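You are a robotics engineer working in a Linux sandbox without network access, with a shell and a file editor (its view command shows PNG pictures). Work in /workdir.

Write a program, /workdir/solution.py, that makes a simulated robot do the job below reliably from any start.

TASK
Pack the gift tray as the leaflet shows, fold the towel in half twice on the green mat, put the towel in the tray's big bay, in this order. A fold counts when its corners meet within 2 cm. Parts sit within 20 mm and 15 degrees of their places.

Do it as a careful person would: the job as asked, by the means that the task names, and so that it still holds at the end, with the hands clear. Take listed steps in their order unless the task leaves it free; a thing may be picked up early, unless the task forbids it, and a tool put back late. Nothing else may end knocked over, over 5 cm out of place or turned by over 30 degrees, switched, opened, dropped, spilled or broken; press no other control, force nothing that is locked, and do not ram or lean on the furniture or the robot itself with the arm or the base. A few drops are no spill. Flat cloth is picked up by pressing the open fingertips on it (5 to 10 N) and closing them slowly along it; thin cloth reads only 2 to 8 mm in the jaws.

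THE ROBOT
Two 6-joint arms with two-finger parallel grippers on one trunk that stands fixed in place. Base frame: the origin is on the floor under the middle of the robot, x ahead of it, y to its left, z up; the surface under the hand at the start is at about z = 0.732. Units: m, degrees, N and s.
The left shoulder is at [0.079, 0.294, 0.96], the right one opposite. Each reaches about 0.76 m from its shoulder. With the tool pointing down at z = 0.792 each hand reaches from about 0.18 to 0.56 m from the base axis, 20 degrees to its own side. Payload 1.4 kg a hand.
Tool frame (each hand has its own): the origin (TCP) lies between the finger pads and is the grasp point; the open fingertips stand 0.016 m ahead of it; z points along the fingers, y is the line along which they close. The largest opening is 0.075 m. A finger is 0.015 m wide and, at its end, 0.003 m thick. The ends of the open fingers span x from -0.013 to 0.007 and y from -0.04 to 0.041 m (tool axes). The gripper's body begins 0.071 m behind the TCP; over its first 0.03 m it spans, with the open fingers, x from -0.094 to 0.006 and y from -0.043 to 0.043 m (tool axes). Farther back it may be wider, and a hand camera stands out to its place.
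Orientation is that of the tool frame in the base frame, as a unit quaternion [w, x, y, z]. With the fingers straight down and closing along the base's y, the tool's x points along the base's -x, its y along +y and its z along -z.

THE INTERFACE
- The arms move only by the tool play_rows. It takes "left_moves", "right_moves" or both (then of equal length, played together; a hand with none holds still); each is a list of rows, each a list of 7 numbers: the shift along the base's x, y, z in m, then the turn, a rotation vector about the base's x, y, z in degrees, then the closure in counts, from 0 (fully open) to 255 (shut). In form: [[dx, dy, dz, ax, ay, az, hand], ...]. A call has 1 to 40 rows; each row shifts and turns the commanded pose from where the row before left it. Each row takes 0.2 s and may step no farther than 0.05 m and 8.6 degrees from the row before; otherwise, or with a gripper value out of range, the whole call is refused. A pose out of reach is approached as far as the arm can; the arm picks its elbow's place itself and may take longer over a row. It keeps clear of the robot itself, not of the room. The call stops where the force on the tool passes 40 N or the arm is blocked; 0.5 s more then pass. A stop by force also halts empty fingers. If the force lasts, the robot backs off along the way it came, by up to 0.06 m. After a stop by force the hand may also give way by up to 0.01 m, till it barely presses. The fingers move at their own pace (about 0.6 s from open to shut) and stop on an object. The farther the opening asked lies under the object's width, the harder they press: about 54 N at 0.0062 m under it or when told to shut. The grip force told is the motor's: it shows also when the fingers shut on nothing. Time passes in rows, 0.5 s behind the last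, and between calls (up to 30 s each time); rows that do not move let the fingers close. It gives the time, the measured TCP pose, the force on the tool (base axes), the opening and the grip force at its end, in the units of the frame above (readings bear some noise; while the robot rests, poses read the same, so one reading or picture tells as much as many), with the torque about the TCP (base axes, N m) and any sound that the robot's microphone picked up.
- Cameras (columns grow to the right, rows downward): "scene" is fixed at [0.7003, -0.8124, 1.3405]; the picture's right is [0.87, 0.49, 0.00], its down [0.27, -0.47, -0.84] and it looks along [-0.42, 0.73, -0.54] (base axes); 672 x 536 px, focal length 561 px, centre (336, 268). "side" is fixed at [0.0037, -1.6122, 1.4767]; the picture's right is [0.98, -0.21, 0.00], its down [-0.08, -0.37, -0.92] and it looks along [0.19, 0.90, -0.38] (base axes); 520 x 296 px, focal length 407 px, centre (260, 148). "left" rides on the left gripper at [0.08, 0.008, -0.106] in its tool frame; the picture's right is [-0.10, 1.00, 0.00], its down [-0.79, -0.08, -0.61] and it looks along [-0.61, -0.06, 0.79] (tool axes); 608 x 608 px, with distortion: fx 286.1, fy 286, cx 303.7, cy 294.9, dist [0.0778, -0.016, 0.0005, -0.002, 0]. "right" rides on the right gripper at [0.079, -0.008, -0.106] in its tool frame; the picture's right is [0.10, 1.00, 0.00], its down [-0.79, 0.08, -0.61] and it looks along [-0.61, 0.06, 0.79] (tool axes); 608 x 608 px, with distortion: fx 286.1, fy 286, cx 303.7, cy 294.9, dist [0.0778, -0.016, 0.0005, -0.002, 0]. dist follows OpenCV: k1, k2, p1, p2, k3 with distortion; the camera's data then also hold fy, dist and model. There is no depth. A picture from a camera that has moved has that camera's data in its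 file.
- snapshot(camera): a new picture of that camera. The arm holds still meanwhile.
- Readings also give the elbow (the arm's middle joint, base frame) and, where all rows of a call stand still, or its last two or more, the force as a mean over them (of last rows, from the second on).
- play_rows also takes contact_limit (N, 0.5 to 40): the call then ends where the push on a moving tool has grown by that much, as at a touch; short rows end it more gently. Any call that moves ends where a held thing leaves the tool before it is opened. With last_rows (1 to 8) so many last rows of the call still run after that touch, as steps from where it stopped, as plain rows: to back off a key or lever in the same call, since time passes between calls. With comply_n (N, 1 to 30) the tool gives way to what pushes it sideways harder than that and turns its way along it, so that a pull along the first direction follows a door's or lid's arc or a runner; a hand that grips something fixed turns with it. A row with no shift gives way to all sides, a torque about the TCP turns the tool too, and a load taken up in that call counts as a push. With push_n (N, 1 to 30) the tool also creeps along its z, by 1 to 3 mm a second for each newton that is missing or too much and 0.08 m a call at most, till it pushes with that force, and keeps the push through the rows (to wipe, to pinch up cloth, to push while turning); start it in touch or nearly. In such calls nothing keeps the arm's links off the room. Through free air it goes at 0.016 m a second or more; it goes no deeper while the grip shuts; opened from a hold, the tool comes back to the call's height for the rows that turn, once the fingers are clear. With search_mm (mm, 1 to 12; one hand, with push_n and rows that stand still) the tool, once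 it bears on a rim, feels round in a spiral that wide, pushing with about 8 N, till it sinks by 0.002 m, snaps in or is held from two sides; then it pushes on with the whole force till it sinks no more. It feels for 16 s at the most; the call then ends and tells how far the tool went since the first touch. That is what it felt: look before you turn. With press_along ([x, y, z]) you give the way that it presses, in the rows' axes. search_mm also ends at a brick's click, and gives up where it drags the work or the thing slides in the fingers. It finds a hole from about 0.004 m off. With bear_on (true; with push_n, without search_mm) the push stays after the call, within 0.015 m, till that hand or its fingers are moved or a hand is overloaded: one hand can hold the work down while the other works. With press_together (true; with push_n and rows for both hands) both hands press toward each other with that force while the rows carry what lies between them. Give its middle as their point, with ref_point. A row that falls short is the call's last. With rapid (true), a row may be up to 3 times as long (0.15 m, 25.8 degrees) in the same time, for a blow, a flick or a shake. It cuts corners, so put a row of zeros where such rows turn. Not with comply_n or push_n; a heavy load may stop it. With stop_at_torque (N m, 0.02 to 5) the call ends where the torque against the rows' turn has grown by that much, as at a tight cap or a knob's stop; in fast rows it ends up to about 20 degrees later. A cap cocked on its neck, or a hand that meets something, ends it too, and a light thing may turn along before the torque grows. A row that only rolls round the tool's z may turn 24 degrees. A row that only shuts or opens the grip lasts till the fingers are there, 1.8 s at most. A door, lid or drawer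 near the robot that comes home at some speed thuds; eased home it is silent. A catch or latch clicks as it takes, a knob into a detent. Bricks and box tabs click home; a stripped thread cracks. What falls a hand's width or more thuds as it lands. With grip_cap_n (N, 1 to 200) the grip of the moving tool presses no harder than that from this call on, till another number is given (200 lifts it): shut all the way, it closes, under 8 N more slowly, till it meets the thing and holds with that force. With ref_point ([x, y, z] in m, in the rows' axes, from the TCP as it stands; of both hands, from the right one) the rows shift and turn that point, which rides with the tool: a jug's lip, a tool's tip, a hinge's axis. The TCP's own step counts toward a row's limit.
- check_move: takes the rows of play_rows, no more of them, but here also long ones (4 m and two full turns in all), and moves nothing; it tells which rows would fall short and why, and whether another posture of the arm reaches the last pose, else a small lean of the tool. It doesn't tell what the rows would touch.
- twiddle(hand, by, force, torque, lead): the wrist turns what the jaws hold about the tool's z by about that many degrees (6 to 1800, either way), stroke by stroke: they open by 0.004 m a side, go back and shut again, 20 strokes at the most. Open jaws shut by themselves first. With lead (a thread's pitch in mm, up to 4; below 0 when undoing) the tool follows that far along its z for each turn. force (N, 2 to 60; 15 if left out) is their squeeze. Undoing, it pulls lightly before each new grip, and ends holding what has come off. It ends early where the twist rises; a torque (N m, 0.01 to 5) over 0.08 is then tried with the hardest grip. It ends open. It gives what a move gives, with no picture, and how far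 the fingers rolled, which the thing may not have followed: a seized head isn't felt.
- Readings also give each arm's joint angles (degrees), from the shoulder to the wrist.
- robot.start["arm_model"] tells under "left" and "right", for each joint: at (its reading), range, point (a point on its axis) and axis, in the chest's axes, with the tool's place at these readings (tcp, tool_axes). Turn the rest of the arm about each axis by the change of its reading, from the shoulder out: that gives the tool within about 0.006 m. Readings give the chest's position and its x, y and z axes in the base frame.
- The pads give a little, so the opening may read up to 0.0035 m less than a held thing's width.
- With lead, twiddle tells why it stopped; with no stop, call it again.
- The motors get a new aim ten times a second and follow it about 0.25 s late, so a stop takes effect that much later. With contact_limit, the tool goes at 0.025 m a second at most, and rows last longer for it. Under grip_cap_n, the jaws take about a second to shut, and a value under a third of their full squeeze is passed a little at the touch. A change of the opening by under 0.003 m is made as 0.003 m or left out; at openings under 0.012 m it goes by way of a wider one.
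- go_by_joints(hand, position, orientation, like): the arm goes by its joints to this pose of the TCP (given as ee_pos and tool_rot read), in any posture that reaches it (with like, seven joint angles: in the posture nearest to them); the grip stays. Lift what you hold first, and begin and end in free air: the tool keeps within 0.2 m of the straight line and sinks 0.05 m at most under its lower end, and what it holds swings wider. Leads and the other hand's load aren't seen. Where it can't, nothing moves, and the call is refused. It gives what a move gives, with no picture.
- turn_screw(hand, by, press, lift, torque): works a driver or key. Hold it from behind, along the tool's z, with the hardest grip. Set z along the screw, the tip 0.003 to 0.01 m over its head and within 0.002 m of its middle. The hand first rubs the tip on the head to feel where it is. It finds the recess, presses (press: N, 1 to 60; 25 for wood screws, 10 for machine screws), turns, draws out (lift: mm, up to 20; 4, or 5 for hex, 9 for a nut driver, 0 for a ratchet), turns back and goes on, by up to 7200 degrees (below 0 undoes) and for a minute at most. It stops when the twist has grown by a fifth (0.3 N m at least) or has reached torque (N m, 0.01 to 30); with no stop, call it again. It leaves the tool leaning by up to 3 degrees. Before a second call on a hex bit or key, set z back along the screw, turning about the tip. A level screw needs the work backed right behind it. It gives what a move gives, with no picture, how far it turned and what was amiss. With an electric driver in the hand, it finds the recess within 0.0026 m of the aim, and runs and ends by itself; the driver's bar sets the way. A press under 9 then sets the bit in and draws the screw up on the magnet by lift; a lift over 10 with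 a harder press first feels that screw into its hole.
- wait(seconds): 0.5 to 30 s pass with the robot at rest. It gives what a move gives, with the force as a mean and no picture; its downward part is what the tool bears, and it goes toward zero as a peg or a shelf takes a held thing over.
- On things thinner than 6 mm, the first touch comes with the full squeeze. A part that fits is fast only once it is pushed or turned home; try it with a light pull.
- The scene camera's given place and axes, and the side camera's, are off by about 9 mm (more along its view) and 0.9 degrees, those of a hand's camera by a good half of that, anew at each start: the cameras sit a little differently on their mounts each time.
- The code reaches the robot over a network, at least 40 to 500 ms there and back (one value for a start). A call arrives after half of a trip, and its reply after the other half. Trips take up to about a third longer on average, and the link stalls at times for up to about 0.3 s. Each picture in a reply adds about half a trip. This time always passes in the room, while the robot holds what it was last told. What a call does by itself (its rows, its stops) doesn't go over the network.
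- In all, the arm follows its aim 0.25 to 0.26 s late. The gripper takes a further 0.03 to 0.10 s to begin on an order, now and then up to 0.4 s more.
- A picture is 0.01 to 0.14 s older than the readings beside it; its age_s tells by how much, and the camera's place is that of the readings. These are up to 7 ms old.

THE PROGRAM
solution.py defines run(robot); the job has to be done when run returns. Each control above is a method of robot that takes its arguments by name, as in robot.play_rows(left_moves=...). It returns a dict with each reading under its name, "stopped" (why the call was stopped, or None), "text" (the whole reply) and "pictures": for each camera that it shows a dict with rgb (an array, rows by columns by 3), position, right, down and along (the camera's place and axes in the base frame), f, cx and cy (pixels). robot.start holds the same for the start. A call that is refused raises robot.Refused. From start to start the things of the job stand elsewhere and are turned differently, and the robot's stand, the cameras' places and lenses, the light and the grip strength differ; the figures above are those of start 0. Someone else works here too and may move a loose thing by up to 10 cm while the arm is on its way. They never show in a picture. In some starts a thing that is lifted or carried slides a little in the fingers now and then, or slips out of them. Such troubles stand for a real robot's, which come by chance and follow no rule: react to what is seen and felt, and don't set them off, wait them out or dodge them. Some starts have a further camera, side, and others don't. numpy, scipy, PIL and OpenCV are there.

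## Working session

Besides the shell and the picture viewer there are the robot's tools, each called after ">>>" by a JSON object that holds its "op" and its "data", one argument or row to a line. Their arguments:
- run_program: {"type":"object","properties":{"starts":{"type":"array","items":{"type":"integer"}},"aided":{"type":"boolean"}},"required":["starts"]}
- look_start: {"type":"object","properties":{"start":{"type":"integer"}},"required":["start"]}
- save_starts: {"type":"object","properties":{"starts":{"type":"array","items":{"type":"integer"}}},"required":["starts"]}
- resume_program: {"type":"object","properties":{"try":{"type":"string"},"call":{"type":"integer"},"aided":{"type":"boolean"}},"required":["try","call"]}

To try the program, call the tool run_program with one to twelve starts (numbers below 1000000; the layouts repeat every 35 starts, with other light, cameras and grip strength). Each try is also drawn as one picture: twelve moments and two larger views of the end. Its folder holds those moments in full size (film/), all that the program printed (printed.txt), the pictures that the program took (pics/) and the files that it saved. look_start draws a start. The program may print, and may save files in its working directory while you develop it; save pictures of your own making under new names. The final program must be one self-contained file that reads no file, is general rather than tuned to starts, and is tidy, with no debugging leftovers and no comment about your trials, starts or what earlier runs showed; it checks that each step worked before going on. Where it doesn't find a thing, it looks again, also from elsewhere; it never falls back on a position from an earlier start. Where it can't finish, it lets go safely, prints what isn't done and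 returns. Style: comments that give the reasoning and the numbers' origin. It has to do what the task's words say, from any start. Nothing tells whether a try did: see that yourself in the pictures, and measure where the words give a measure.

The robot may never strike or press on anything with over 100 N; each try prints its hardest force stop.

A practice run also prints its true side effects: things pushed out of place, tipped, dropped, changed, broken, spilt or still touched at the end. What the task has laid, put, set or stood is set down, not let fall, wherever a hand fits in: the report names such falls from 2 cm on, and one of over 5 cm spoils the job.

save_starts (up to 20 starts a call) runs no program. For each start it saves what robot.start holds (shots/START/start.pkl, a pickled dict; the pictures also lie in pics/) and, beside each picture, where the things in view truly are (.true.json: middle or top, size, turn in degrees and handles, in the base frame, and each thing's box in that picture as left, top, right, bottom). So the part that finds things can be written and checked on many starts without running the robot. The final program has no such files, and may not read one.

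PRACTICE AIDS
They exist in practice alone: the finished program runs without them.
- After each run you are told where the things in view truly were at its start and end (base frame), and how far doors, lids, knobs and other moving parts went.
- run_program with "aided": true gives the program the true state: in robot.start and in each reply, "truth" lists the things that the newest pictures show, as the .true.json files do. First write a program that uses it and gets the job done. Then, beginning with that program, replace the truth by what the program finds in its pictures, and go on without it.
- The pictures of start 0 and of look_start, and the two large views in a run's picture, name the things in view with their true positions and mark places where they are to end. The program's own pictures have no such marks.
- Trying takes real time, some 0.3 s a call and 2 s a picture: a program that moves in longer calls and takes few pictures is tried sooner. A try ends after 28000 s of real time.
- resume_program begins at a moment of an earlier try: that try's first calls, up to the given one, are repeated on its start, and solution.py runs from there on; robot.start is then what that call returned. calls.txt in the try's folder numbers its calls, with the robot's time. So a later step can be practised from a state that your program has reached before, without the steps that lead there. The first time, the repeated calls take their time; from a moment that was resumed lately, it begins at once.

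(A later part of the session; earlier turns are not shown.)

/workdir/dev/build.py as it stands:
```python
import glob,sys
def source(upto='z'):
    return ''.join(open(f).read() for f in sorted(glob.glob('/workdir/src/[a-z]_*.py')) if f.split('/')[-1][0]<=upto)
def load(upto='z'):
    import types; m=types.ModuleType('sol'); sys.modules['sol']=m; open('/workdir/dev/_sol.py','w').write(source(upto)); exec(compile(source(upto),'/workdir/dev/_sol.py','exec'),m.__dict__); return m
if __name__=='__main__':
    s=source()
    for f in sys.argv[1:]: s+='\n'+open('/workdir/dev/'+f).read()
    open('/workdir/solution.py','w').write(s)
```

```bash
cd /workdir; cat src/i_plan.py src/j_pack.py
```

```text
# ---------------------------------------------------------------------------------------------
# Planning how a part is moved
# ---------------------------------------------------------------------------------------------

HOVER = 0.060            # above the grip: the fingers are clear and the camera has the part in view
RELEASE_SPARE = 0.004    # the jaws open this much wider than the part to let it go
# How much wider than the part the jaws open to take it, the margin kept to its neighbours, and
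# what settling for less costs.
APPROACHES = ((0.020, 0.006, 0.0), (0.014, 0.003, 1.5), (0.009, 0.002, 4.0), (0.006, 0.0, 7.0))
# What slips out should not fall far, but what slides 2 cm down in the jaws must still clear the towel.
CARRY_LIFTS = (0.038, 0.048, 0.075, 0.095, 0.12)
RELAY_COST = 3.0
TUG = 0.045              # how far a part is drawn along where no grip is in reach

Plan = collections.namedtuple("Plan", "cost hand grip opening goal")


class Planner:
    """The ways in which the arms can move one part, with everything else as it lies now."""

    def __init__(self, scene, part):
        self.scene, self.arms, self.part = scene, scene.arms, part
        self.space = scene.space(without=part)

    def places(self):
        """The poses in the tray that look as the leaflet shows the part, with their costs.

        A part gives way to its neighbours by a few mm. Where the hand does not fit in, a small one
        may also be let go of askew or a few mm up.
        """
        part, leeway = self.part, [(0, y, 0, 0, 0.3 * abs(y)) for y in (0, -3, 3, -6)]
        if not (part.soft or part.round):
            leeway += [(x, 0, z, yaw, 3 + 0.5 * (z + abs(yaw)) - 0.2 * x)
                       for x, z, yaw in itertools.product((0, -3), (0, 3, 7), (0, -5, 5))]
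        frames, costs = [], []
        for x, y, z, yaw, cost in leeway:
            frames += [self.arms.calibration.tray @ flat_pose(*part.aim + (x * 1e-3, y * 1e-3), z * 1e-3, turn + yaw)
                       for turn in part.turns]
            tight = sum(self.space.headroom(carry(frames[-1], part.surface), margin) < -0.002
                        for margin in (0.0, 0.002, 0.004))
            costs += [cost + 1.5 * tight] * len(part.turns)
        return np.array(frames), np.array(costs) - min(costs)

    def relays(self, attitudes=(np.eye(3),)):
        """Free poses on the towel where one hand can leave the part for the other, with their costs."""
        part, mat = self.part, self.arms.calibration.mat
        frames, costs = [], []
        for attitude, x, y, yaw in itertools.product(attitudes, np.arange(-0.09, 0.1, 0.03),
                                                     np.arange(-0.15, 0.16, 0.05), range(0, 360, 20)):
            frame = pose((x, y, 0), rot_z(yaw) @ attitude)
            if (np.abs(carry(frame, part.surface)[:, :2]) < TOWEL_HALF - 0.012).all():
                frame = self.scene.rested(part, mat @ frame)
                if self.space.headroom(carry(frame, part.surface), 0.015) > -0.001:
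                    frames.append(frame)
                    costs.append(5 * math.hypot(x, y))
        return np.reshape(frames, (-1, 4, 4)), np.array(costs)

    def strain(self, hand, frames, grips, room=2.0):
        """For each frame and grip, how awkward the arm's posture is; infinite if out of reach."""
        tools = frames[:, None] @ grips
        joints = self.arms.calibration.rough_joints(hand, tools)
        rooms = joint_room(joints)
        tilt = np.degrees(np.arcsin(np.clip(-tools[..., 2, 0], -1, 1)))
        cost = (((tilt - 18) / 20) ** 2 + (joints[..., 5] / 70) ** 2 + (tools[..., 2, 1] / 0.15) ** 2
                + 20 / np.maximum(rooms, 1) + np.maximum(STRETCHED_ELBOW - joints[..., 2], 0) / 5)
        return np.where((rooms > room) & (tools[..., 2, 2] < -0.4), cost, np.inf)

    def fits(self, hand, tool, opening, margin=0.0):
        """Whether the arm can come down to this pose, the jaws this far open."""
        joints = self.arms.calibration.joints_for(hand, tool)
        return (opening <= OPEN and joint_room(joints) > 1
                and self.arms.headroom(hand, joints, self.space, margin, opening) > 0.001
                and self.arms.above(hand, tool, HOVER) is not None)

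    def approach(self, hand, grip):
        """The opening with which this grip can be taken, and its cost; None if it cannot."""
        width = self.part.width(grip)
        for spare, margin, cost in APPROACHES if width < OPEN else ():
            opening = min(width + spare, OPEN)
            if self.fits(hand, self.part.pose @ self.part.grips[grip], opening, margin):
                return opening, cost + max(0.0, width - 0.061) * 500
        return None

    def carry_path(self, hand, start, goal, load, width):
        """The lowest free way from above one tool pose to above another, as joint angles."""
        base = ARM_BASE[hand] * (1, 1, 0)
        bearings = [math.degrees(math.atan2(tool[1, 3] - base[1], tool[0, 3] - base[0]))
                    for tool in (start, goal)]
        # The arm swings, and seen from it the tool goes in a line, bowed in or out if need be.
        # Swinging first takes the hand away from the wall; swinging last, from the leaflet.
        orders = (((0, 1), (0, 1)), ((0, 0.7), (0.35, 1)), ((0.35, 1), (0, 0.7)))
        for lift in CARRY_LIFTS:
            ends = [self.arms.above(hand, tool, lift) for tool in (start, goal)]
            if ends[0] is None or ends[1] is None:
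                break
            ends = [inverse(pose(base, rot_z(bearing))) @ tool for bearing, tool in zip(bearings, ends)]
            count = 6 + int(abs(bearings[1] - bearings[0]) / 2 + len(pose_line(*ends)) / 2)
            for bow, (swing, line) in itertools.product((0.0, -0.06, 0.06), orders):
                tools = [pose(base, rot_z(np.interp(share, swing, bearings)))
                         @ shifted(blend(*ends, np.interp(share, line, (0, 1))),
                                   (bow * math.sin(math.pi * share), 0, 0))
                         for share in np.linspace(0, 1, count)]
                if (joint_room(self.arms.calibration.rough_joints(hand, np.array(tools))) > 0).all():
                    path = self.arms.reach(hand, tools, room=-1.0)
                    if path is not None and self.arms.is_free(hand, path, self.space, width, load):
                        return path
        return None

    def way(self, hand, start, hold, width, goals, costs):
        """With the part in this hold, the cheapest goal that works out: its index and the path."""
        load = carry(inverse(hold), self.part.surface)
        rows = (row for row in np.argsort(costs)[:20]
                if costs[row] < np.inf and self.fits(hand, goals[row] @ hold, width + RELEASE_SPARE))
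        for row in itertools.islice(rows, 2):
            path = self.carry_path(hand, start, goals[row] @ hold, load, width)
            if path is not None:
                return row, path
        return None

    def plan(self, hand, goals, goal_costs):
        """The cheapest way for one hand to move the part to one of the goals; None if none."""
        part = self.part
        picks = self.strain(hand, part.pose[None], part.grips)[0] + part.grip_costs
        grips = np.flatnonzero(picks < picks.min() + 25)
        if not len(grips) or not len(goals):
            return None
        costs = picks[grips] + self.strain(hand, goals, part.grips[part.holds[grips]]) + goal_costs[:, None]
        best, tries = Plan(np.inf, hand, None, None, None), 0
        for column in np.argsort(costs.min(0)):
            grip, hold = grips[column], part.holds[grips[column]]
            if costs[:, column].min() >= best.cost or tries > 40:
                break
            approach = self.approach(hand, grip)
            if approach:
                totals = costs[:, column] + approach[1]
                tries += totals.min() < best.cost
                way = self.way(hand, part.pose @ part.grips[grip], part.grips[hold], part.width(hold),
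                               goals, np.where(totals < best.cost, totals, np.inf))
                if way:
                    best = Plan(totals[way[0]], hand, grip, approach[0], goals[way[0]])
        return best if best.cost < np.inf else None

    def plan_either(self, goals, costs):
        return min(filter(None, (self.plan(hand, goals, costs) for hand in HANDS)), default=None)

    def good_relays(self):
        """The relays, each with what it would cost the right hand to go on from there into the tray."""
        part, (places, place_costs) = self.part, self.places()
        square = np.flatnonzero(part.grip_costs < 4)
        endings = self.strain("right", places, part.grips[square]) + part.grip_costs[square] + place_costs[:, None]
        grips = {}
        for row, column in zip(*np.unravel_index(np.argsort(endings, axis=None), endings.shape)):
            if len(grips) == 24 or endings[row, column] > min(grips.values(), default=50) + 3:
                break
            grip = square[column]
            if self.fits("right", places[row] @ part.grips[grip], part.width(grip) + RELEASE_SPARE):
                grips.setdefault(grip, endings[row, column])
        relays, costs = self.relays()
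        onward = self.strain("right", relays, part.grips[list(grips)]) + list(grips.values())
        return relays, costs + RELAY_COST + onward.min(1, initial=60)

    def next_move(self):
        """Straight into the tray if the right hand can do that well, else by way of the towel."""
        direct = self.plan("right", *self.places())
        relays, costs = self.good_relays()
        useful = costs < min(direct.cost if direct else np.inf, costs.min(initial=60) + 6)
        plan = min(filter(None, (direct, self.plan_either(relays[useful], costs[useful]))), default=None)
        plan = plan or self.plan_either(relays, costs)
        if not plan and self.part.pose[2, 2] < 0.5:
            # Fallen over where it cannot be righted in one move, it is first laid on its side on the towel.
            plan = self.plan_either(*self.relays([turn for turn in self.part.topples if turn[2, 2] > -0.5]))
        return plan

    def tugs(self):
        """The shifts along the table after which the part could be taken, best first."""
        part, here, plans = self.part, self.part.pose, []
        front = min(carry(inverse(self.arms.calibration.mat) @ here, part.surface)[:, 0].min(), -MAT_HALF[0])
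        for shift in (TUG * rot_z(angle)[:, 0] for angle in range(0, 360, 30)):
            swept = carry(here, part.surface) + np.array([shift / 2, shift])[:, None]
            if (self.space.headroom(swept, 0.002) > -0.003
                    and carry(inverse(self.arms.calibration.mat), swept)[..., 0].min() >= front):
                part.pose = shifted(here, shift)
                plan = self.plan_either(*self.relays([here[:3, :3]]))
                plans += [(plan.cost, plan.hand, shift)] if plan else []
        part.pose = here
        return [plan[1:] for plan in sorted(plans, key=lambda plan: plan[0])]

    def touches(self, space, shift):
        """Where shut fingertips can move the part that way, with costs: on foam, or else behind it."""
        part, forward = self.part, unit(shift)
        ahead, aside = np.mgrid[-12:7, -4:5].reshape(2, -1) * part.radius / 8
        spots = carry(part.pose, part.middle) + ahead[:, None] * forward + aside[:, None] * np.cross(UP, forward)
        ground = self.space.heights[FINE_GRID.index(spots)]
        around = space.heights[FINE_GRID.index(spots[:, None] + LINK_BALL / 7)] - ground[:, None]    # 6 mm all round
        if part.soft:
            usable = (np.ptp(around, axis=1) < 0.004) & (around.min(1) > 0.015) & (around.max(1) < 0.036)
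            spots[:, 2] = ground + around.max(1)
            aside = np.abs(aside) + np.abs(ahead - part.radius / 4)       # drawn from behind, it would turn
        else:
            in_front = space.heights[FINE_GRID.index(spots + 0.015 * forward)]
            usable = (around.max(1) < 0.002) & (in_front > ground + 0.008)
            spots[:, 2] = ground + 0.008
        return spots[usable], np.abs(aside[usable]) / part.radius * 10

    def tug(self):
        """A hand, its pose with the shut fingertips at the part, and a shift; None if there is none."""
        space, dent = self.scene.space(), 0.005 if self.part.soft else -0.002
        grips = np.array([tip_pose(np.zeros(3), *angles) for angles in itertools.product(
            range(0, 360, 15), range(-10, 51, 10), range(-60, 61, 10))])
        for hand, shift in self.tugs():
            spots, costs = self.touches(space, shift)
            costs = costs[:, None] + self.strain(hand, np.reshape([pose(s) for s in spots], (-1, 4, 4)), grips) / 10
            for row, column in zip(*np.unravel_index(np.argsort(costs, axis=None)[:1500], costs.shape)):
                tool = shifted(grips[column], spots[row])
                if (costs[row, column] < np.inf and space.headroom(carry(tool, hand_points(0.0)), 0.0) > -dent
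                        and all(self.fits(hand, end, 0.0, 0.003) for end in (tool, shifted(tool, shift)))):
                    return hand, tool, shift if self.part.soft else shift + 0.01 * unit(shift)
        return None


# ---------------------------------------------------------------------------------------------
# Packing the parts
# ---------------------------------------------------------------------------------------------

FOAM_SQUEEZED = 0.54      # the full grip squeezes a foam slide to this share of its width


class Slip(Exception):
    """The part has left the jaws."""


class Move:
    """One part taken up and set down by one hand, with a look before every step."""

    def __init__(self, scene, part, plan):
        self.scene, self.arms, self.part, self.plan, self.hand = scene, scene.arms, part, plan, plan.hand
        self.hold, self.width = part.grips[part.holds[plan.grip]], part.width(part.holds[plan.grip])
        self.squeezed = self.width * (FOAM_SQUEEZED if part.soft else 1.0)
        self.held = inverse(self.hold)          # the part's pose in the tool frame
        self.goal = inverse(self.arms.calibration.tray) @ plan.goal      # it moves with the tray

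    def approach(self):
        """Bring the open jaws around the part, if it still lies as planned; tells whether they are."""
        arms, scene, hand, part = self.arms, self.scene, self.hand, self.part
        planned, grip = part.pose, part.grips[self.plan.grip]
        heights = (max(HOVER, SAFE_Z - (planned @ grip)[2, 3]), HOVER)
        tool = next(tool for tool in (arms.above(hand, planned @ grip, h) for h in heights) if tool is not None)
        scene.go(hand, arms.reach(hand, [tool])[0], self.plan.opening)
        for height in (HOVER / 2, 0.0):
            if not scene.recheck(part, scene.look(hand)) or not part.is_near(planned, 0.008, 6):
                return False
            tool = arms.above(hand, part.pose @ grip, height)
            if tool is None:
                return False
            if not arms.arrive(hand, tool):      # the fingers have landed on something
                self.give_up_grip()
                return False
        return True

    def close(self):
        """Shut the jaws; tells whether they hold the part."""
        arms, hand, part = self.arms, self.hand, self.part
        # The jaws centre the part and turn it square; the rest of the hand's miss stays.
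        miss = inverse(arms.tool(hand)) @ part.pose @ part.grips[self.plan.grip]
        self.held = shifted(self.held, miss[:3, 3] * (1, 0, 1))
        if not part.soft:
            arms.grip([hand], self.width - 0.002, rows=3)      # slowly, so as not to knock it
        for _ in range(3):
            if not arms.grip([hand], 0.0, rows=2):
                break
        if -0.008 < arms.opening[hand] - self.squeezed < 0.015:
            return True
        arms.grip([hand], self.plan.opening, rows=3)
        self.give_up_grip()
        return False

    def give_up_grip(self):
        """Have the part looked at afresh, and prefer other pinches from now on."""
        if self.part.pose is not None:
            self.part.lose()
        self.part.grip_costs.reshape(-1, TILTS)[self.plan.grip // TILTS] += 3

    def check(self, result=None):
        """Pass on the result of a move, unless the jaws have shut on nothing."""
        if self.arms.opening[self.hand] < self.squeezed / 2:
            raise Slip()
        return result

    def has_slid(self):
        """See how the part sits in the jaws. Under 5 mm and 7 degrees, the eyes are as likely to err."""
        squeeze = self.arms.opening[self.hand] / self.width if self.part.soft else 1.0
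        seen = self.scene.in_jaws(self.part, self.held, squeeze, self.scene.look(self.hand))
        distance, angle = gap(inverse(self.held), inverse(seen))
        if distance < 0.005 and angle < 7:
            self.held = shifted(self.held, 0.3 * carry(seen - self.held, self.part.middle))
            return False
        self.held, self.hold = seen, inverse(seen)
        return True

    def find_way(self, to_towel):
        """A path for the lifted part to above its goal, or else to the next best one; None if none."""
        hand, tray, planner = self.hand, self.arms.calibration.tray, Planner(self.scene, self.part)
        start = shifted(self.arms.tool(hand), -CARRY_LIFTS[0] * UP)
        choices = [((tray @ self.goal)[None], 0.0), planner.relays([self.goal[:3, :3]])]
        if self.scene.in_tray(tray @ self.goal):
            choices = choices[1:] if to_towel else [choices[0], planner.places(), choices[1]]
        for (goals, costs), spare in itertools.product(choices, (0.0, 0.005)):
            goals = goals + spare * (pose(UP) - np.eye(4))       # the fingertips may now reach lower
            costs = costs + planner.strain(hand, goals, self.hold[None], room=0.5)[:, 0]
            way = planner.way(hand, start, self.hold, self.width, goals, costs)
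            if way:
                self.goal = inverse(tray) @ goals[way[0]]
                return way[1]
        return None

    def carry(self, to_towel):
        """Take the lifted part over, on a new way whenever it has slid; tells whether it got there."""
        arms, hand = self.arms, self.hand
        for _ in range(4):
            path = self.find_way(to_towel)
            if path is None:
                return False
            stopped = (self.check(arms.move({hand: [arms.calibration.true_tool(hand, path[0])]}, pace=0.3))
                       or self.check(arms.follow({hand: path}, pace=0.5)))
            if not (self.has_slid() or stopped):
                break
        return not stopped

    def lower(self):
        """Set the part down on its goal; tells whether it got all the way down."""
        arms, hand, tray = self.arms, self.hand, self.arms.calibration.tray
        goal, in_tray = tray @ self.goal @ inverse(self.held), self.scene.in_tray(tray @ self.goal)
        for height in (arms.tool(hand)[2, 3] - goal[2, 3], 0.008, 0.0):
            tool = arms.above(hand, goal, height)
            if tool is None:
                return False
            if not self.check(arms.arrive(hand, tool, strokes=2)):
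                return height < 0.01 and not in_tray      # on the towel there is nothing else to meet
        if in_tray and self.part.nudge:
            self.check(arms.arrive(hand, shifted(goal, self.part.nudge * tray[:3, 1]), strokes=2))
        return True

    def deliver(self):
        """Lift, carry and lower the part. What will not go into the tray is taken to the towel."""
        for misses in range(4):
            self.check(self.arms.rise(self.hand, CARRY_LIFTS[0], pace=0.25))
            self.has_slid()
            if not self.carry(to_towel=misses > 1):
                return False
            if self.lower():
                return True
        return False

    def put_down(self):
        """With no way to go, lower the part onto whatever is under it."""
        load = np.vstack([carry(self.held, self.part.surface), hand_points(round(self.width + RELEASE_SPARE, 3))])
        headroom = self.scene.space(without=self.part).headroom(carry(self.arms.tool(self.hand), load), 0.0)
        self.arms.rise(self.hand, -headroom, pace=0.2)

    def release(self, delivered):
        """Let go, and see whether the part stays as it was set down."""
        arms, scene, hand, part = self.arms, self.scene, self.hand, self.part
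        if not delivered:
            self.put_down()
        position, axes = (arms.tool(hand) @ self.held)[:3, 3], (arms.calibration.tray @ self.goal)[:3, :3]
        expected = part.pose = scene.rested(part, pose(position, axes))
        arms.grip([hand], min(self.width + RELEASE_SPARE + 0.002, OPEN), rows=2)
        arms.rise(hand, HOVER)
        view = scene.look(hand)
        if delivered:
            scene.recheck(part, view)
        if part.pose is not None:
            if not (delivered and part.is_near(expected, 0.009, 8)):
                part.lose()
            elif scene.in_tray(part.pose):
                scene.inspect(part, view)

    def run(self):
        try:
            if not (self.approach() and self.close()):
                return
        except Trouble:
            return self.give_up_grip()
        try:
            try:
                delivered = self.deliver()
            except Trouble:
                delivered = False
            self.release(delivered)
        except Slip:
            self.part.pose = self.arms.tool(self.hand) @ self.held
            self.part.lose()


def tug(scene, part, hand, tool, shift):
    """Move a part along the table with the shut fingertips: pressed on foam, or else from behind."""
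    arms, planned = scene.arms, part.pose
    scene.go(hand, arms.reach(hand, [arms.above(hand, tool, HOVER)])[0], 0.0)
    if scene.recheck(part, scene.look(hand)) and part.is_near(planned, 0.008, 6):
        tool = shifted(tool, (part.pose - planned)[:3, 3])
        stops = (arms.above(hand, tool, height) for height in (0.03, 0.002))
        if all(stop is not None and arms.arrive(hand, stop) for stop in stops):
            press = dict(push_n=4, press_along=[0, 0, -1]) if part.soft else {}
            arms.grip([hand], 0.0, rows=5, **press)
            arms.move({hand: [shifted(arms.tool(hand), shift)]}, pace=0.12, **press)
            part.pose = shifted(part.pose, shift)
        part.lose()


def clear_around(scene, part):
    """Move the nearest loose neighbour that can be taken onto the towel; tells whether one was."""
    loose = [other for other in scene.others(part) if not scene.is_packed(other)]
    for other in sorted(loose, key=lambda other: gap(other.pose, part.pose)[0]):
        planner = Planner(scene, other)
        plan = gap(other.pose, part.pose)[0] < 0.2 and planner.plan_either(*planner.relays())
        if plan:
            Move(scene, other, plan).run()
            return True
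    return False


def pack(scene, part):
    """Bring one part to its place, in as many moves as that takes."""
    for _ in range(12):
        for lost in scene.parts:
            if lost.pose is None:
                scene.search(lost)
        if scene.is_packed(part):
            return
        planner = Planner(scene, part)
        plan = planner.next_move()
        way = None if plan else planner.tug()
        if plan:
            Move(scene, part, plan).run()
        elif way:
            tug(scene, part, *way)
        elif not clear_around(scene, part):
            raise Trouble(f"no hand can take the {part.name}")
    raise Trouble(f"the {part.name} did not get to its place")
```

```bash
cd /workdir; python3 dev/build.py; python3 -c "import solution; print('ok')"; wc solution.py; cp -r src src_048; python3 -m pyflakes solution.py 2>/dev/null | head; grep -n "truth\|open(\|pickle\|imwrite" solution.py | head
```

```text
ok
  2628  17129 140269 solution.py
```

>>> {"op": "run_program", "data": {
  "starts": [1064,1066,1068,1069,1071,1073,1077,1080]
}}

```text
start 1064: the program ran to its end; ended at 701 s after 366 calls; force stops 0; side effects: none; picture: runs/047_start1064/film.png
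truly, at the start (base frame, m): blue left-foot slide middle [0.45, 0.398, 0.761], turned 83.0 degrees; blue right-foot slide middle [0.417, 0.263, 0.761], turned -91.0 degrees; soap bar middle [0.721, 0.227, 0.743], turned -22.0 degrees; nail brush middle [0.627, 0.359, 0.743], turned 144.0 degrees; bubble bath middle [0.574, 0.293, 0.766], turned 179.0 degrees; towel middle [0.445, -0.014, 0.735], its own corners [[0.32, -0.217, 0.735], [0.582, -0.201, 0.736], [0.564, 0.181, 0.735], [0.302, 0.165, 0.735]], 100% lying open; green mat top [0.445, -0.015, 0.732], turned -90.0 degrees; tray's big bay top [0.445, -0.35, 0.735], turned -90.0 degrees; gift tray middle [0.445, -0.44, 0.748], turned -90.0 degrees
truly, at the end (base frame, m): blue left-foot slide middle [0.414, -0.49, 0.766], turned -91.0 degrees; blue right-foot slide middle [0.417, -0.577, 0.766], turned -92.0 degrees; soap bar middle [0.549, -0.477, 0.748], turned -93.0 degrees; nail brush middle [0.546, -0.548, 0.748], turned 89.0 degrees; bubble bath middle [0.547, -0.599, 0.771], turned 79.0 degrees; towel middle [0.451, -0.35, 0.748], its own corners [[0.539, -0.414, 0.738], [0.549, -0.411, 0.742], [0.547, -0.409, 0.748], [0.541, -0.405, 0.755]], 25% lying open; green mat top [0.445, -0.015, 0.732], turned -90.0 degrees; tray's big bay top [0.445, -0.35, 0.735], turned -90.0 degrees; gift tray middle [0.445, -0.44, 0.748], turned -90.0 degrees; small grey right-foot slide middle [0.505, -0.717, 0.761], turned 93.0 degrees

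start 1066: the program ran to its end; ended at 673 s after 374 calls; force stops 0; side effects: none; picture: runs/047_start1066/film.png
truly, at the start (base frame, m): blue left-foot slide middle [0.316, 0.403, 0.761], turned -104.0 degrees; blue right-foot slide middle [0.318, 0.259, 0.761], turned -106.0 degrees; soap bar middle [0.614, 0.405, 0.743], turned -92.0 degrees; nail brush middle [0.495, 0.425, 0.743], turned 44.0 degrees; bubble bath middle [0.68, 0.288, 0.766], turned -63.0 degrees; towel middle [0.395, -0.014, 0.735], its own corners [[0.27, -0.217, 0.735], [0.532, -0.201, 0.736], [0.514, 0.181, 0.735], [0.252, 0.165, 0.735]], 100% lying open; green mat top [0.395, -0.015, 0.732], turned -90.0 degrees; tray's big bay top [0.395, -0.35, 0.735], turned -90.0 degrees
truly, at the end (base frame, m): blue left-foot slide middle [0.363, -0.489, 0.766], turned -90.0 degrees; blue right-foot slide middle [0.366, -0.572, 0.766], turned -90.0 degrees; soap bar middle [0.497, -0.478, 0.748], turned -91.0 degrees; nail brush middle [0.496, -0.549, 0.748], turned -91.0 degrees; bubble bath middle [0.497, -0.598, 0.771], turned -163.0 degrees; towel middle [0.398, -0.356, 0.747], its own corners [[0.482, -0.414, 0.738], [0.49, -0.408, 0.741], [0.5, -0.413, 0.744], [0.493, -0.417, 0.753]], 27% lying open; green mat top [0.395, -0.015, 0.732], turned -90.0 degrees; tray's big bay top [0.395, -0.349, 0.735], turned -90.0 degrees; gift tray middle [0.395, -0.439, 0.748], turned -90.0 degrees; small grey right-foot slide middle [0.455, -0.717, 0.761], turned 93.0 degrees

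start 1068: the program ran to its end; ended at 393 s after 186 calls; force stops 0; side effects: none; picture: runs/047_start1068/film.png
truly, at the start (base frame, m): blue left-foot slide middle [0.394, 0.346, 0.761], turned 86.0 degrees; blue right-foot slide middle [0.356, 0.216, 0.761], turned -96.0 degrees; soap bar middle [0.546, 0.339, 0.743], turned -1.0 degrees; nail brush middle [0.614, 0.243, 0.743], turned -143.0 degrees; bubble bath middle [0.521, 0.237, 0.766], turned -169.0 degrees; towel middle [0.445, -0.064, 0.735], its own corners [[0.32, -0.267, 0.735], [0.582, -0.251, 0.736], [0.564, 0.131, 0.735], [0.302, 0.115, 0.735]], 100% lying open; green mat top [0.445, -0.065, 0.732], turned -90.0 degrees; tray's big bay top [0.445, -0.4, 0.735], turned -90.0 degrees
truly, at the end (base frame, m): blue left-foot slide middle [0.414, -0.539, 0.766], turned -91.0 degrees; blue right-foot slide middle [0.439, -0.066, 0.768], turned -90.0 degrees; soap bar middle [0.546, 0.339, 0.743], turned -1.0 degrees; nail brush middle [0.614, 0.243, 0.743], turned -143.0 degrees; bubble bath middle [0.521, 0.237, 0.766], turned -169.0 degrees; towel middle [0.445, -0.064, 0.735], its own corners [[0.32, -0.267, 0.735], [0.582, -0.251, 0.736], [0.564, 0.131, 0.735], [0.302, 0.115, 0.735]], 100% lying open; green mat top [0.445, -0.065, 0.732], turned -90.0 degrees; tray's big bay top [0.445, -0.4, 0.735], turned -90.0 degrees; gift tray middle [0.445, -0.49, 0.748], turned -90.0 degrees
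Stopped because the right slide did not get to its place. Not done: packing the right slide, packing the soap, packing the brush, packing the bottle, checking the tray, the first fold, the second fold, putting the towel in the big bay.

start 1069: the program ran to its end; ended at 730 s after 369 calls; force stops 0; side effects: none; picture: runs/047_start1069/film.png
truly, at the start (base frame, m): blue left-foot slide middle [0.429, 0.401, 0.761], turned 87.0 degrees; blue right-foot slide middle [0.43, 0.294, 0.761], turned -91.0 degrees; soap bar middle [0.607, 0.363, 0.743], turned -97.0 degrees; nail brush middle [0.734, 0.46, 0.743], turned 3.0 degrees; bubble bath middle [0.485, 0.495, 0.766], turned 53.0 degrees; towel middle [0.495, 0.036, 0.735], its own corners [[0.37, -0.167, 0.735], [0.632, -0.151, 0.736], [0.614, 0.231, 0.735], [0.352, 0.215, 0.735]], 100% lying open; green mat top [0.495, 0.035, 0.732], turned -90.0 degrees; tray's big bay top [0.495, -0.3, 0.735], turned -90.0 degrees
truly, at the end (base frame, m): blue left-foot slide middle [0.464, -0.438, 0.766], turned -90.0 degrees; blue right-foot slide middle [0.465, -0.524, 0.766], turned -92.0 degrees; soap bar middle [0.596, -0.426, 0.748], turned -94.0 degrees; nail brush middle [0.593, -0.497, 0.748], turned -92.0 degrees; bubble bath middle [0.598, -0.545, 0.771], turned -122.0 degrees; towel middle [0.493, -0.306, 0.748], its own corners [[0.588, -0.358, 0.738], [0.597, -0.356, 0.743], [0.592, -0.35, 0.749], [0.587, -0.361, 0.757]], 26% lying open; green mat top [0.495, 0.035, 0.732], turned -90.0 degrees; tray's big bay top [0.495, -0.299, 0.735], turned -90.0 degrees; gift tray middle [0.495, -0.389, 0.748], turned -90.0 degrees; small grey right-foot slide middle [0.555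, -0.667, 0.761], turned 93.0 degrees

start 1071: the program ran to its end; ended at 780 s after 404 calls; force stops 0; side effects: none; picture: runs/047_start1071/film.png
truly, at the start (base frame, m): blue left-foot slide middle [0.415, 0.349, 0.761], turned 88.0 degrees; blue right-foot slide middle [0.435, 0.25, 0.761], turned -92.0 degrees; soap bar middle [0.756, 0.206, 0.743], turned -59.0 degrees; nail brush middle [0.648, 0.307, 0.743], turned 73.0 degrees; bubble bath middle [0.357, 0.434, 0.766], turned 175.0 degrees; towel middle [0.495, -0.014, 0.735], its own corners [[0.37, -0.217, 0.735], [0.632, -0.2, 0.736], [0.614, 0.181, 0.735], [0.352, 0.165, 0.735]], 100% lying open; green mat top [0.495, -0.015, 0.732], turned -90.0 degrees; tray's big bay top [0.495, -0.35, 0.735], turned -90.0 degrees; gift tray middle [0.495, -0.44, 0.748], turned -90.0 degrees
truly, at the end (base frame, m): blue left-foot slide middle [0.466, -0.492, 0.766], turned -93.0 degrees; blue right-foot slide middle [0.467, -0.576, 0.766], turned -90.0 degrees; soap bar middle [0.599, -0.478, 0.748], turned -94.0 degrees; nail brush middle [0.593, -0.548, 0.748], turned 88.0 degrees; bubble bath middle [0.596, -0.597, 0.771], turned -4.0 degrees; towel middle [0.496, -0.357, 0.748], its own corners [[0.584, -0.419, 0.738], [0.593, -0.416, 0.743], [0.597, -0.406, 0.747], [0.59, -0.413, 0.757]], 26% lying open; green mat top [0.495, -0.015, 0.732], turned -90.0 degrees; tray's big bay top [0.495, -0.35, 0.735], turned -90.0 degrees; gift tray middle [0.495, -0.44, 0.748], turned -90.0 degrees

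start 1073: the program ran to its end; ended at 761 s after 373 calls; force stops 0; side effects: none; picture: runs/047_start1073/film.png
truly, at the start (base frame, m): blue left-foot slide middle [0.453, 0.448, 0.761], turned 90.0 degrees; blue right-foot slide middle [0.435, 0.35, 0.761], turned -92.0 degrees; soap bar middle [0.765, 0.276, 0.743], turned 59.0 degrees; nail brush middle [0.647, 0.365, 0.743], turned -54.0 degrees; bubble bath middle [0.51, 0.53, 0.766], turned -95.0 degrees; towel middle [0.495, 0.086, 0.735], its own corners [[0.37, -0.117, 0.735], [0.632, -0.101, 0.736], [0.614, 0.281, 0.735], [0.352, 0.265, 0.735]], 100% lying open; green mat top [0.495, 0.085, 0.732], turned -90.0 degrees; tray's big bay top [0.495, -0.25, 0.735], turned -90.0 degrees
truly, at the end (base frame, m): blue left-foot slide middle [0.466, -0.392, 0.766], turned -92.0 degrees; blue right-foot slide middle [0.466, -0.476, 0.766], turned -91.0 degrees; soap bar middle [0.597, -0.377, 0.748], turned 89.0 degrees; nail brush middle [0.594, -0.45, 0.748], turned -90.0 degrees; bubble bath middle [0.597, -0.499, 0.771], turned 106.0 degrees; towel middle [0.491, -0.256, 0.748], its own corners [[0.584, -0.312, 0.738], [0.587, -0.311, 0.743], [0.592, -0.301, 0.748], [0.584, -0.315, 0.756]], 26% lying open; green mat top [0.495, 0.085, 0.732], turned -90.0 degrees; tray's big bay top [0.495, -0.249, 0.735], turned -90.0 degrees; gift tray middle [0.495, -0.339, 0.748], turned -90.0 degrees; small grey right-foot slide middle [0.555, -0.617, 0.761], turned 93.0 degrees; yellow tie head middle [0.439, -0.751, 0.737], turned -101.0 degrees

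start 1077: the program ran to its end; ended at 699 s after 374 calls; force stops 0; side effects: none; picture: runs/047_start1077/film.png
truly, at the start (base frame, m): blue left-foot slide middle [0.345, 0.56, 0.761], turned -71.0 degrees; blue right-foot slide middle [0.265, 0.417, 0.761], turned -99.0 degrees; soap bar middle [0.44, 0.405, 0.743], turned 13.0 degrees; nail brush middle [0.619, 0.453, 0.743], turned -132.0 degrees; bubble bath middle [0.61, 0.318, 0.766], turned 57.0 degrees; towel middle [0.395, 0.136, 0.735], its own corners [[0.27, -0.067, 0.735], [0.532, -0.051, 0.736], [0.514, 0.331, 0.735], [0.252, 0.315, 0.735]], 100% lying open; green mat top [0.395, 0.135, 0.732], turned -90.0 degrees; tray's big bay top [0.395, -0.2, 0.735], turned -90.0 degrees; gift tray middle [0.395, -0.29, 0.748], turned -90.0 degrees
truly, at the end (base frame, m): blue left-foot slide middle [0.365, -0.344, 0.766], turned -91.0 degrees; blue right-foot slide middle [0.363, -0.427, 0.766], turned -91.0 degrees; soap bar middle [0.496, -0.326, 0.748], turned -92.0 degrees; nail brush middle [0.495, -0.398, 0.748], turned 89.0 degrees; bubble bath middle [0.497, -0.449, 0.771], turned -54.0 degrees; towel middle [0.398, -0.207, 0.748], its own corners [[0.493, -0.257, 0.738], [0.501, -0.257, 0.744], [0.497, -0.255, 0.749], [0.491, -0.262, 0.756]], 26% lying open; green mat top [0.395, 0.135, 0.732], turned -90.0 degrees; tray's big bay top [0.395, -0.199, 0.735], turned -90.0 degrees; gift tray middle [0.395, -0.289, 0.748], turned -90.0 degrees; small grey right-foot slide middle [0.455, -0.567, 0.761], turned 93.0 degrees; yellow tie head middle [0.339, -0.701, 0.737], turned -101.0 degrees; small yellow left-foot slide middle [0.452, -0.756, 0.762], turned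 90.0 degrees

start 1080: the program ran to its end; ended at 708 s after 371 calls; force stops 0; side effects: none; picture: runs/047_start1080/film.png
truly, at the start (base frame, m): blue left-foot slide middle [0.391, 0.401, 0.761], turned 89.0 degrees; blue right-foot slide middle [0.391, 0.29, 0.761], turned -91.0 degrees; soap bar middle [0.642, 0.284, 0.743], turned -130.0 degrees; nail brush middle [0.548, 0.465, 0.743], turned 4.0 degrees; bubble bath middle [0.531, 0.332, 0.766], turned -24.0 degrees; towel middle [0.445, 0.036, 0.735], its own corners [[0.32, -0.167, 0.735], [0.582, -0.15, 0.736], [0.564, 0.231, 0.735], [0.302, 0.215, 0.735]], 100% lying open; green mat top [0.445, 0.035, 0.732], turned -90.0 degrees; tray's big bay top [0.445, -0.3, 0.735], turned -90.0 degrees; gift tray middle [0.445, -0.39, 0.748], turned -90.0 degrees
truly, at the end (base frame, m): blue left-foot slide middle [0.41, -0.44, 0.766], turned -91.0 degrees; blue right-foot slide middle [0.416, -0.525, 0.766], turned -90.0 degrees; soap bar middle [0.546, -0.426, 0.748], turned 87.0 degrees; nail brush middle [0.546, -0.497, 0.748], turned -89.0 degrees; bubble bath middle [0.547, -0.546, 0.771], turned -133.0 degrees; towel middle [0.448, -0.304, 0.748], its own corners [[0.54, -0.356, 0.738], [0.549, -0.348, 0.742], [0.551, -0.349, 0.748], [0.545, -0.355, 0.755]], 26% lying open; green mat top [0.445, 0.035, 0.732], turned -90.0 degrees; tray's big bay top [0.445, -0.3, 0.735], turned -90.0 degrees; gift tray middle [0.445, -0.39, 0.748], turned -90.0 degrees; small grey right-foot slide middle [0.505, -0.667, 0.761], turned 93.0 degrees
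```

```bash
cd /workdir; ls runs/047_start1068 runs/047_start1068/pics | head -100 | tr '\n' ' '; cat runs/047_start1068/printed.txt; tail -70 runs/047_start1068/calls.txt | cut -c1-200
```

```text
runs/047_start1068: calls.txt film film.png pics printed.txt solution.py  runs/047_start1068/pics: 000_left.json 000_left.png 000_right.json 000_right.png 000_scene.json 000_scene.png 000_side.json 000_side.png 005_left.json 005_left.png 007_left.json 007_left.png 010_left.json 010_left.png 012_left.json 012_left.png 015_left.json 015_left.png 017_left.json 017_left.png 020_left.json 020_left.png 022_left.json 022_left.png 026_right.json 026_right.png 029_right.json 029_right.png 031_right.json 031_right.png 034_right.json 034_right.png 036_right.json 036_right.png 039_right.json 039_right.png 041_right.json 041_right.png 046_left.json 046_left.png 048_left.json 048_left.png 051_left.json 051_left.png 056_left.json 056_left.png 063_left.json 063_left.png 068_left.json 068_left.png 078_left.json 078_left.png 082_right.json 082_right.png 085_right.json 085_right.png 089_right.json 089_right.png 093_right.json 093_right.png 097_right.json 097_right.png 101_right.json 101_right.png 107_right.json 107_right.png 109_right.json 109_right.png 113_left.json 113_left.png 115_left.json 115_left.png 119_left.json 119_left.png 123_left.json 123_left.png 127_left.json 127_left.png 135_left.json 135_left.png 138_right.json 138_right.png 142_right.json 142_right.png 146_right.json 146_right.png 150_left.json 150_left.png 153_left.json 153_left.png 156_left.json Stopped because the right slide did not get to its place. Not done: packing the right slide, packing the soap, packing the brush, packing the bottle, checking the tray, the first fold, the second fold, putting the towel in the big bay.
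117 225.2 s play_rows
118 227.2 s play_rows
119 227.5 s snapshot
120 232.0 s play_rows
121 235.2 s play_rows
122 235.5 s snapshot
123 239.5 s play_rows
124 244.1 s play_rows
125 244.4 s snapshot
126 248.0 s play_rows
127 248.3 s snapshot
128 251.4 s play_rows
129 251.7 s snapshot
130 254.7 s play_rows
131 255.0 s snapshot
132 257.8 s play_rows
133 258.1 s snapshot
134 261.4 s play_rows
135 261.6 s snapshot
136 265.1 s play_rows
137 265.4 s snapshot
138 268.0 s play_rows
139 269.4 s play_rows
140 269.7 s snapshot
141 272.0 s play_rows
142 275.9 s play_rows
143 279.3 s play_rows
144 279.6 s snapshot
145 284.5 s play_rows
146 287.9 s play_rows
147 288.2 s snapshot
148 293.9 s play_rows
149 294.2 s snapshot
150 298.2 s play_rows
151 301.6 s play_rows
152 301.9 s snapshot
153 306.5 s play_rows
154 309.9 s play_rows
155 310.1 s snapshot
156 316.2 s play_rows
157 316.4 s snapshot
158 319.4 s play_rows
159 319.7 s snapshot
160 324.1 s play_rows
161 327.9 s play_rows
162 328.2 s snapshot
163 334.1 s play_rows
164 334.4 s snapshot
165 337.2 s play_rows
166 337.5 s snapshot
167 342.1 s play_rows
168 345.5 s play_rows
169 345.8 s snapshot
170 349.0 s play_rows
171 353.7 s play_rows
172 353.9 s snapshot
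173 356.6 s play_rows
174 358.0 s play_rows
175 358.2 s snapshot
176 361.6 s play_rows
177 365.4 s play_rows
178 368.8 s play_rows
179 369.1 s snapshot
180 374.7 s play_rows
181 378.2 s play_rows
182 378.4 s snapshot
183 384.7 s play_rows
184 388.2 s play_rows
185 388.5 s snapshot
186 392.5 s play_rows
```

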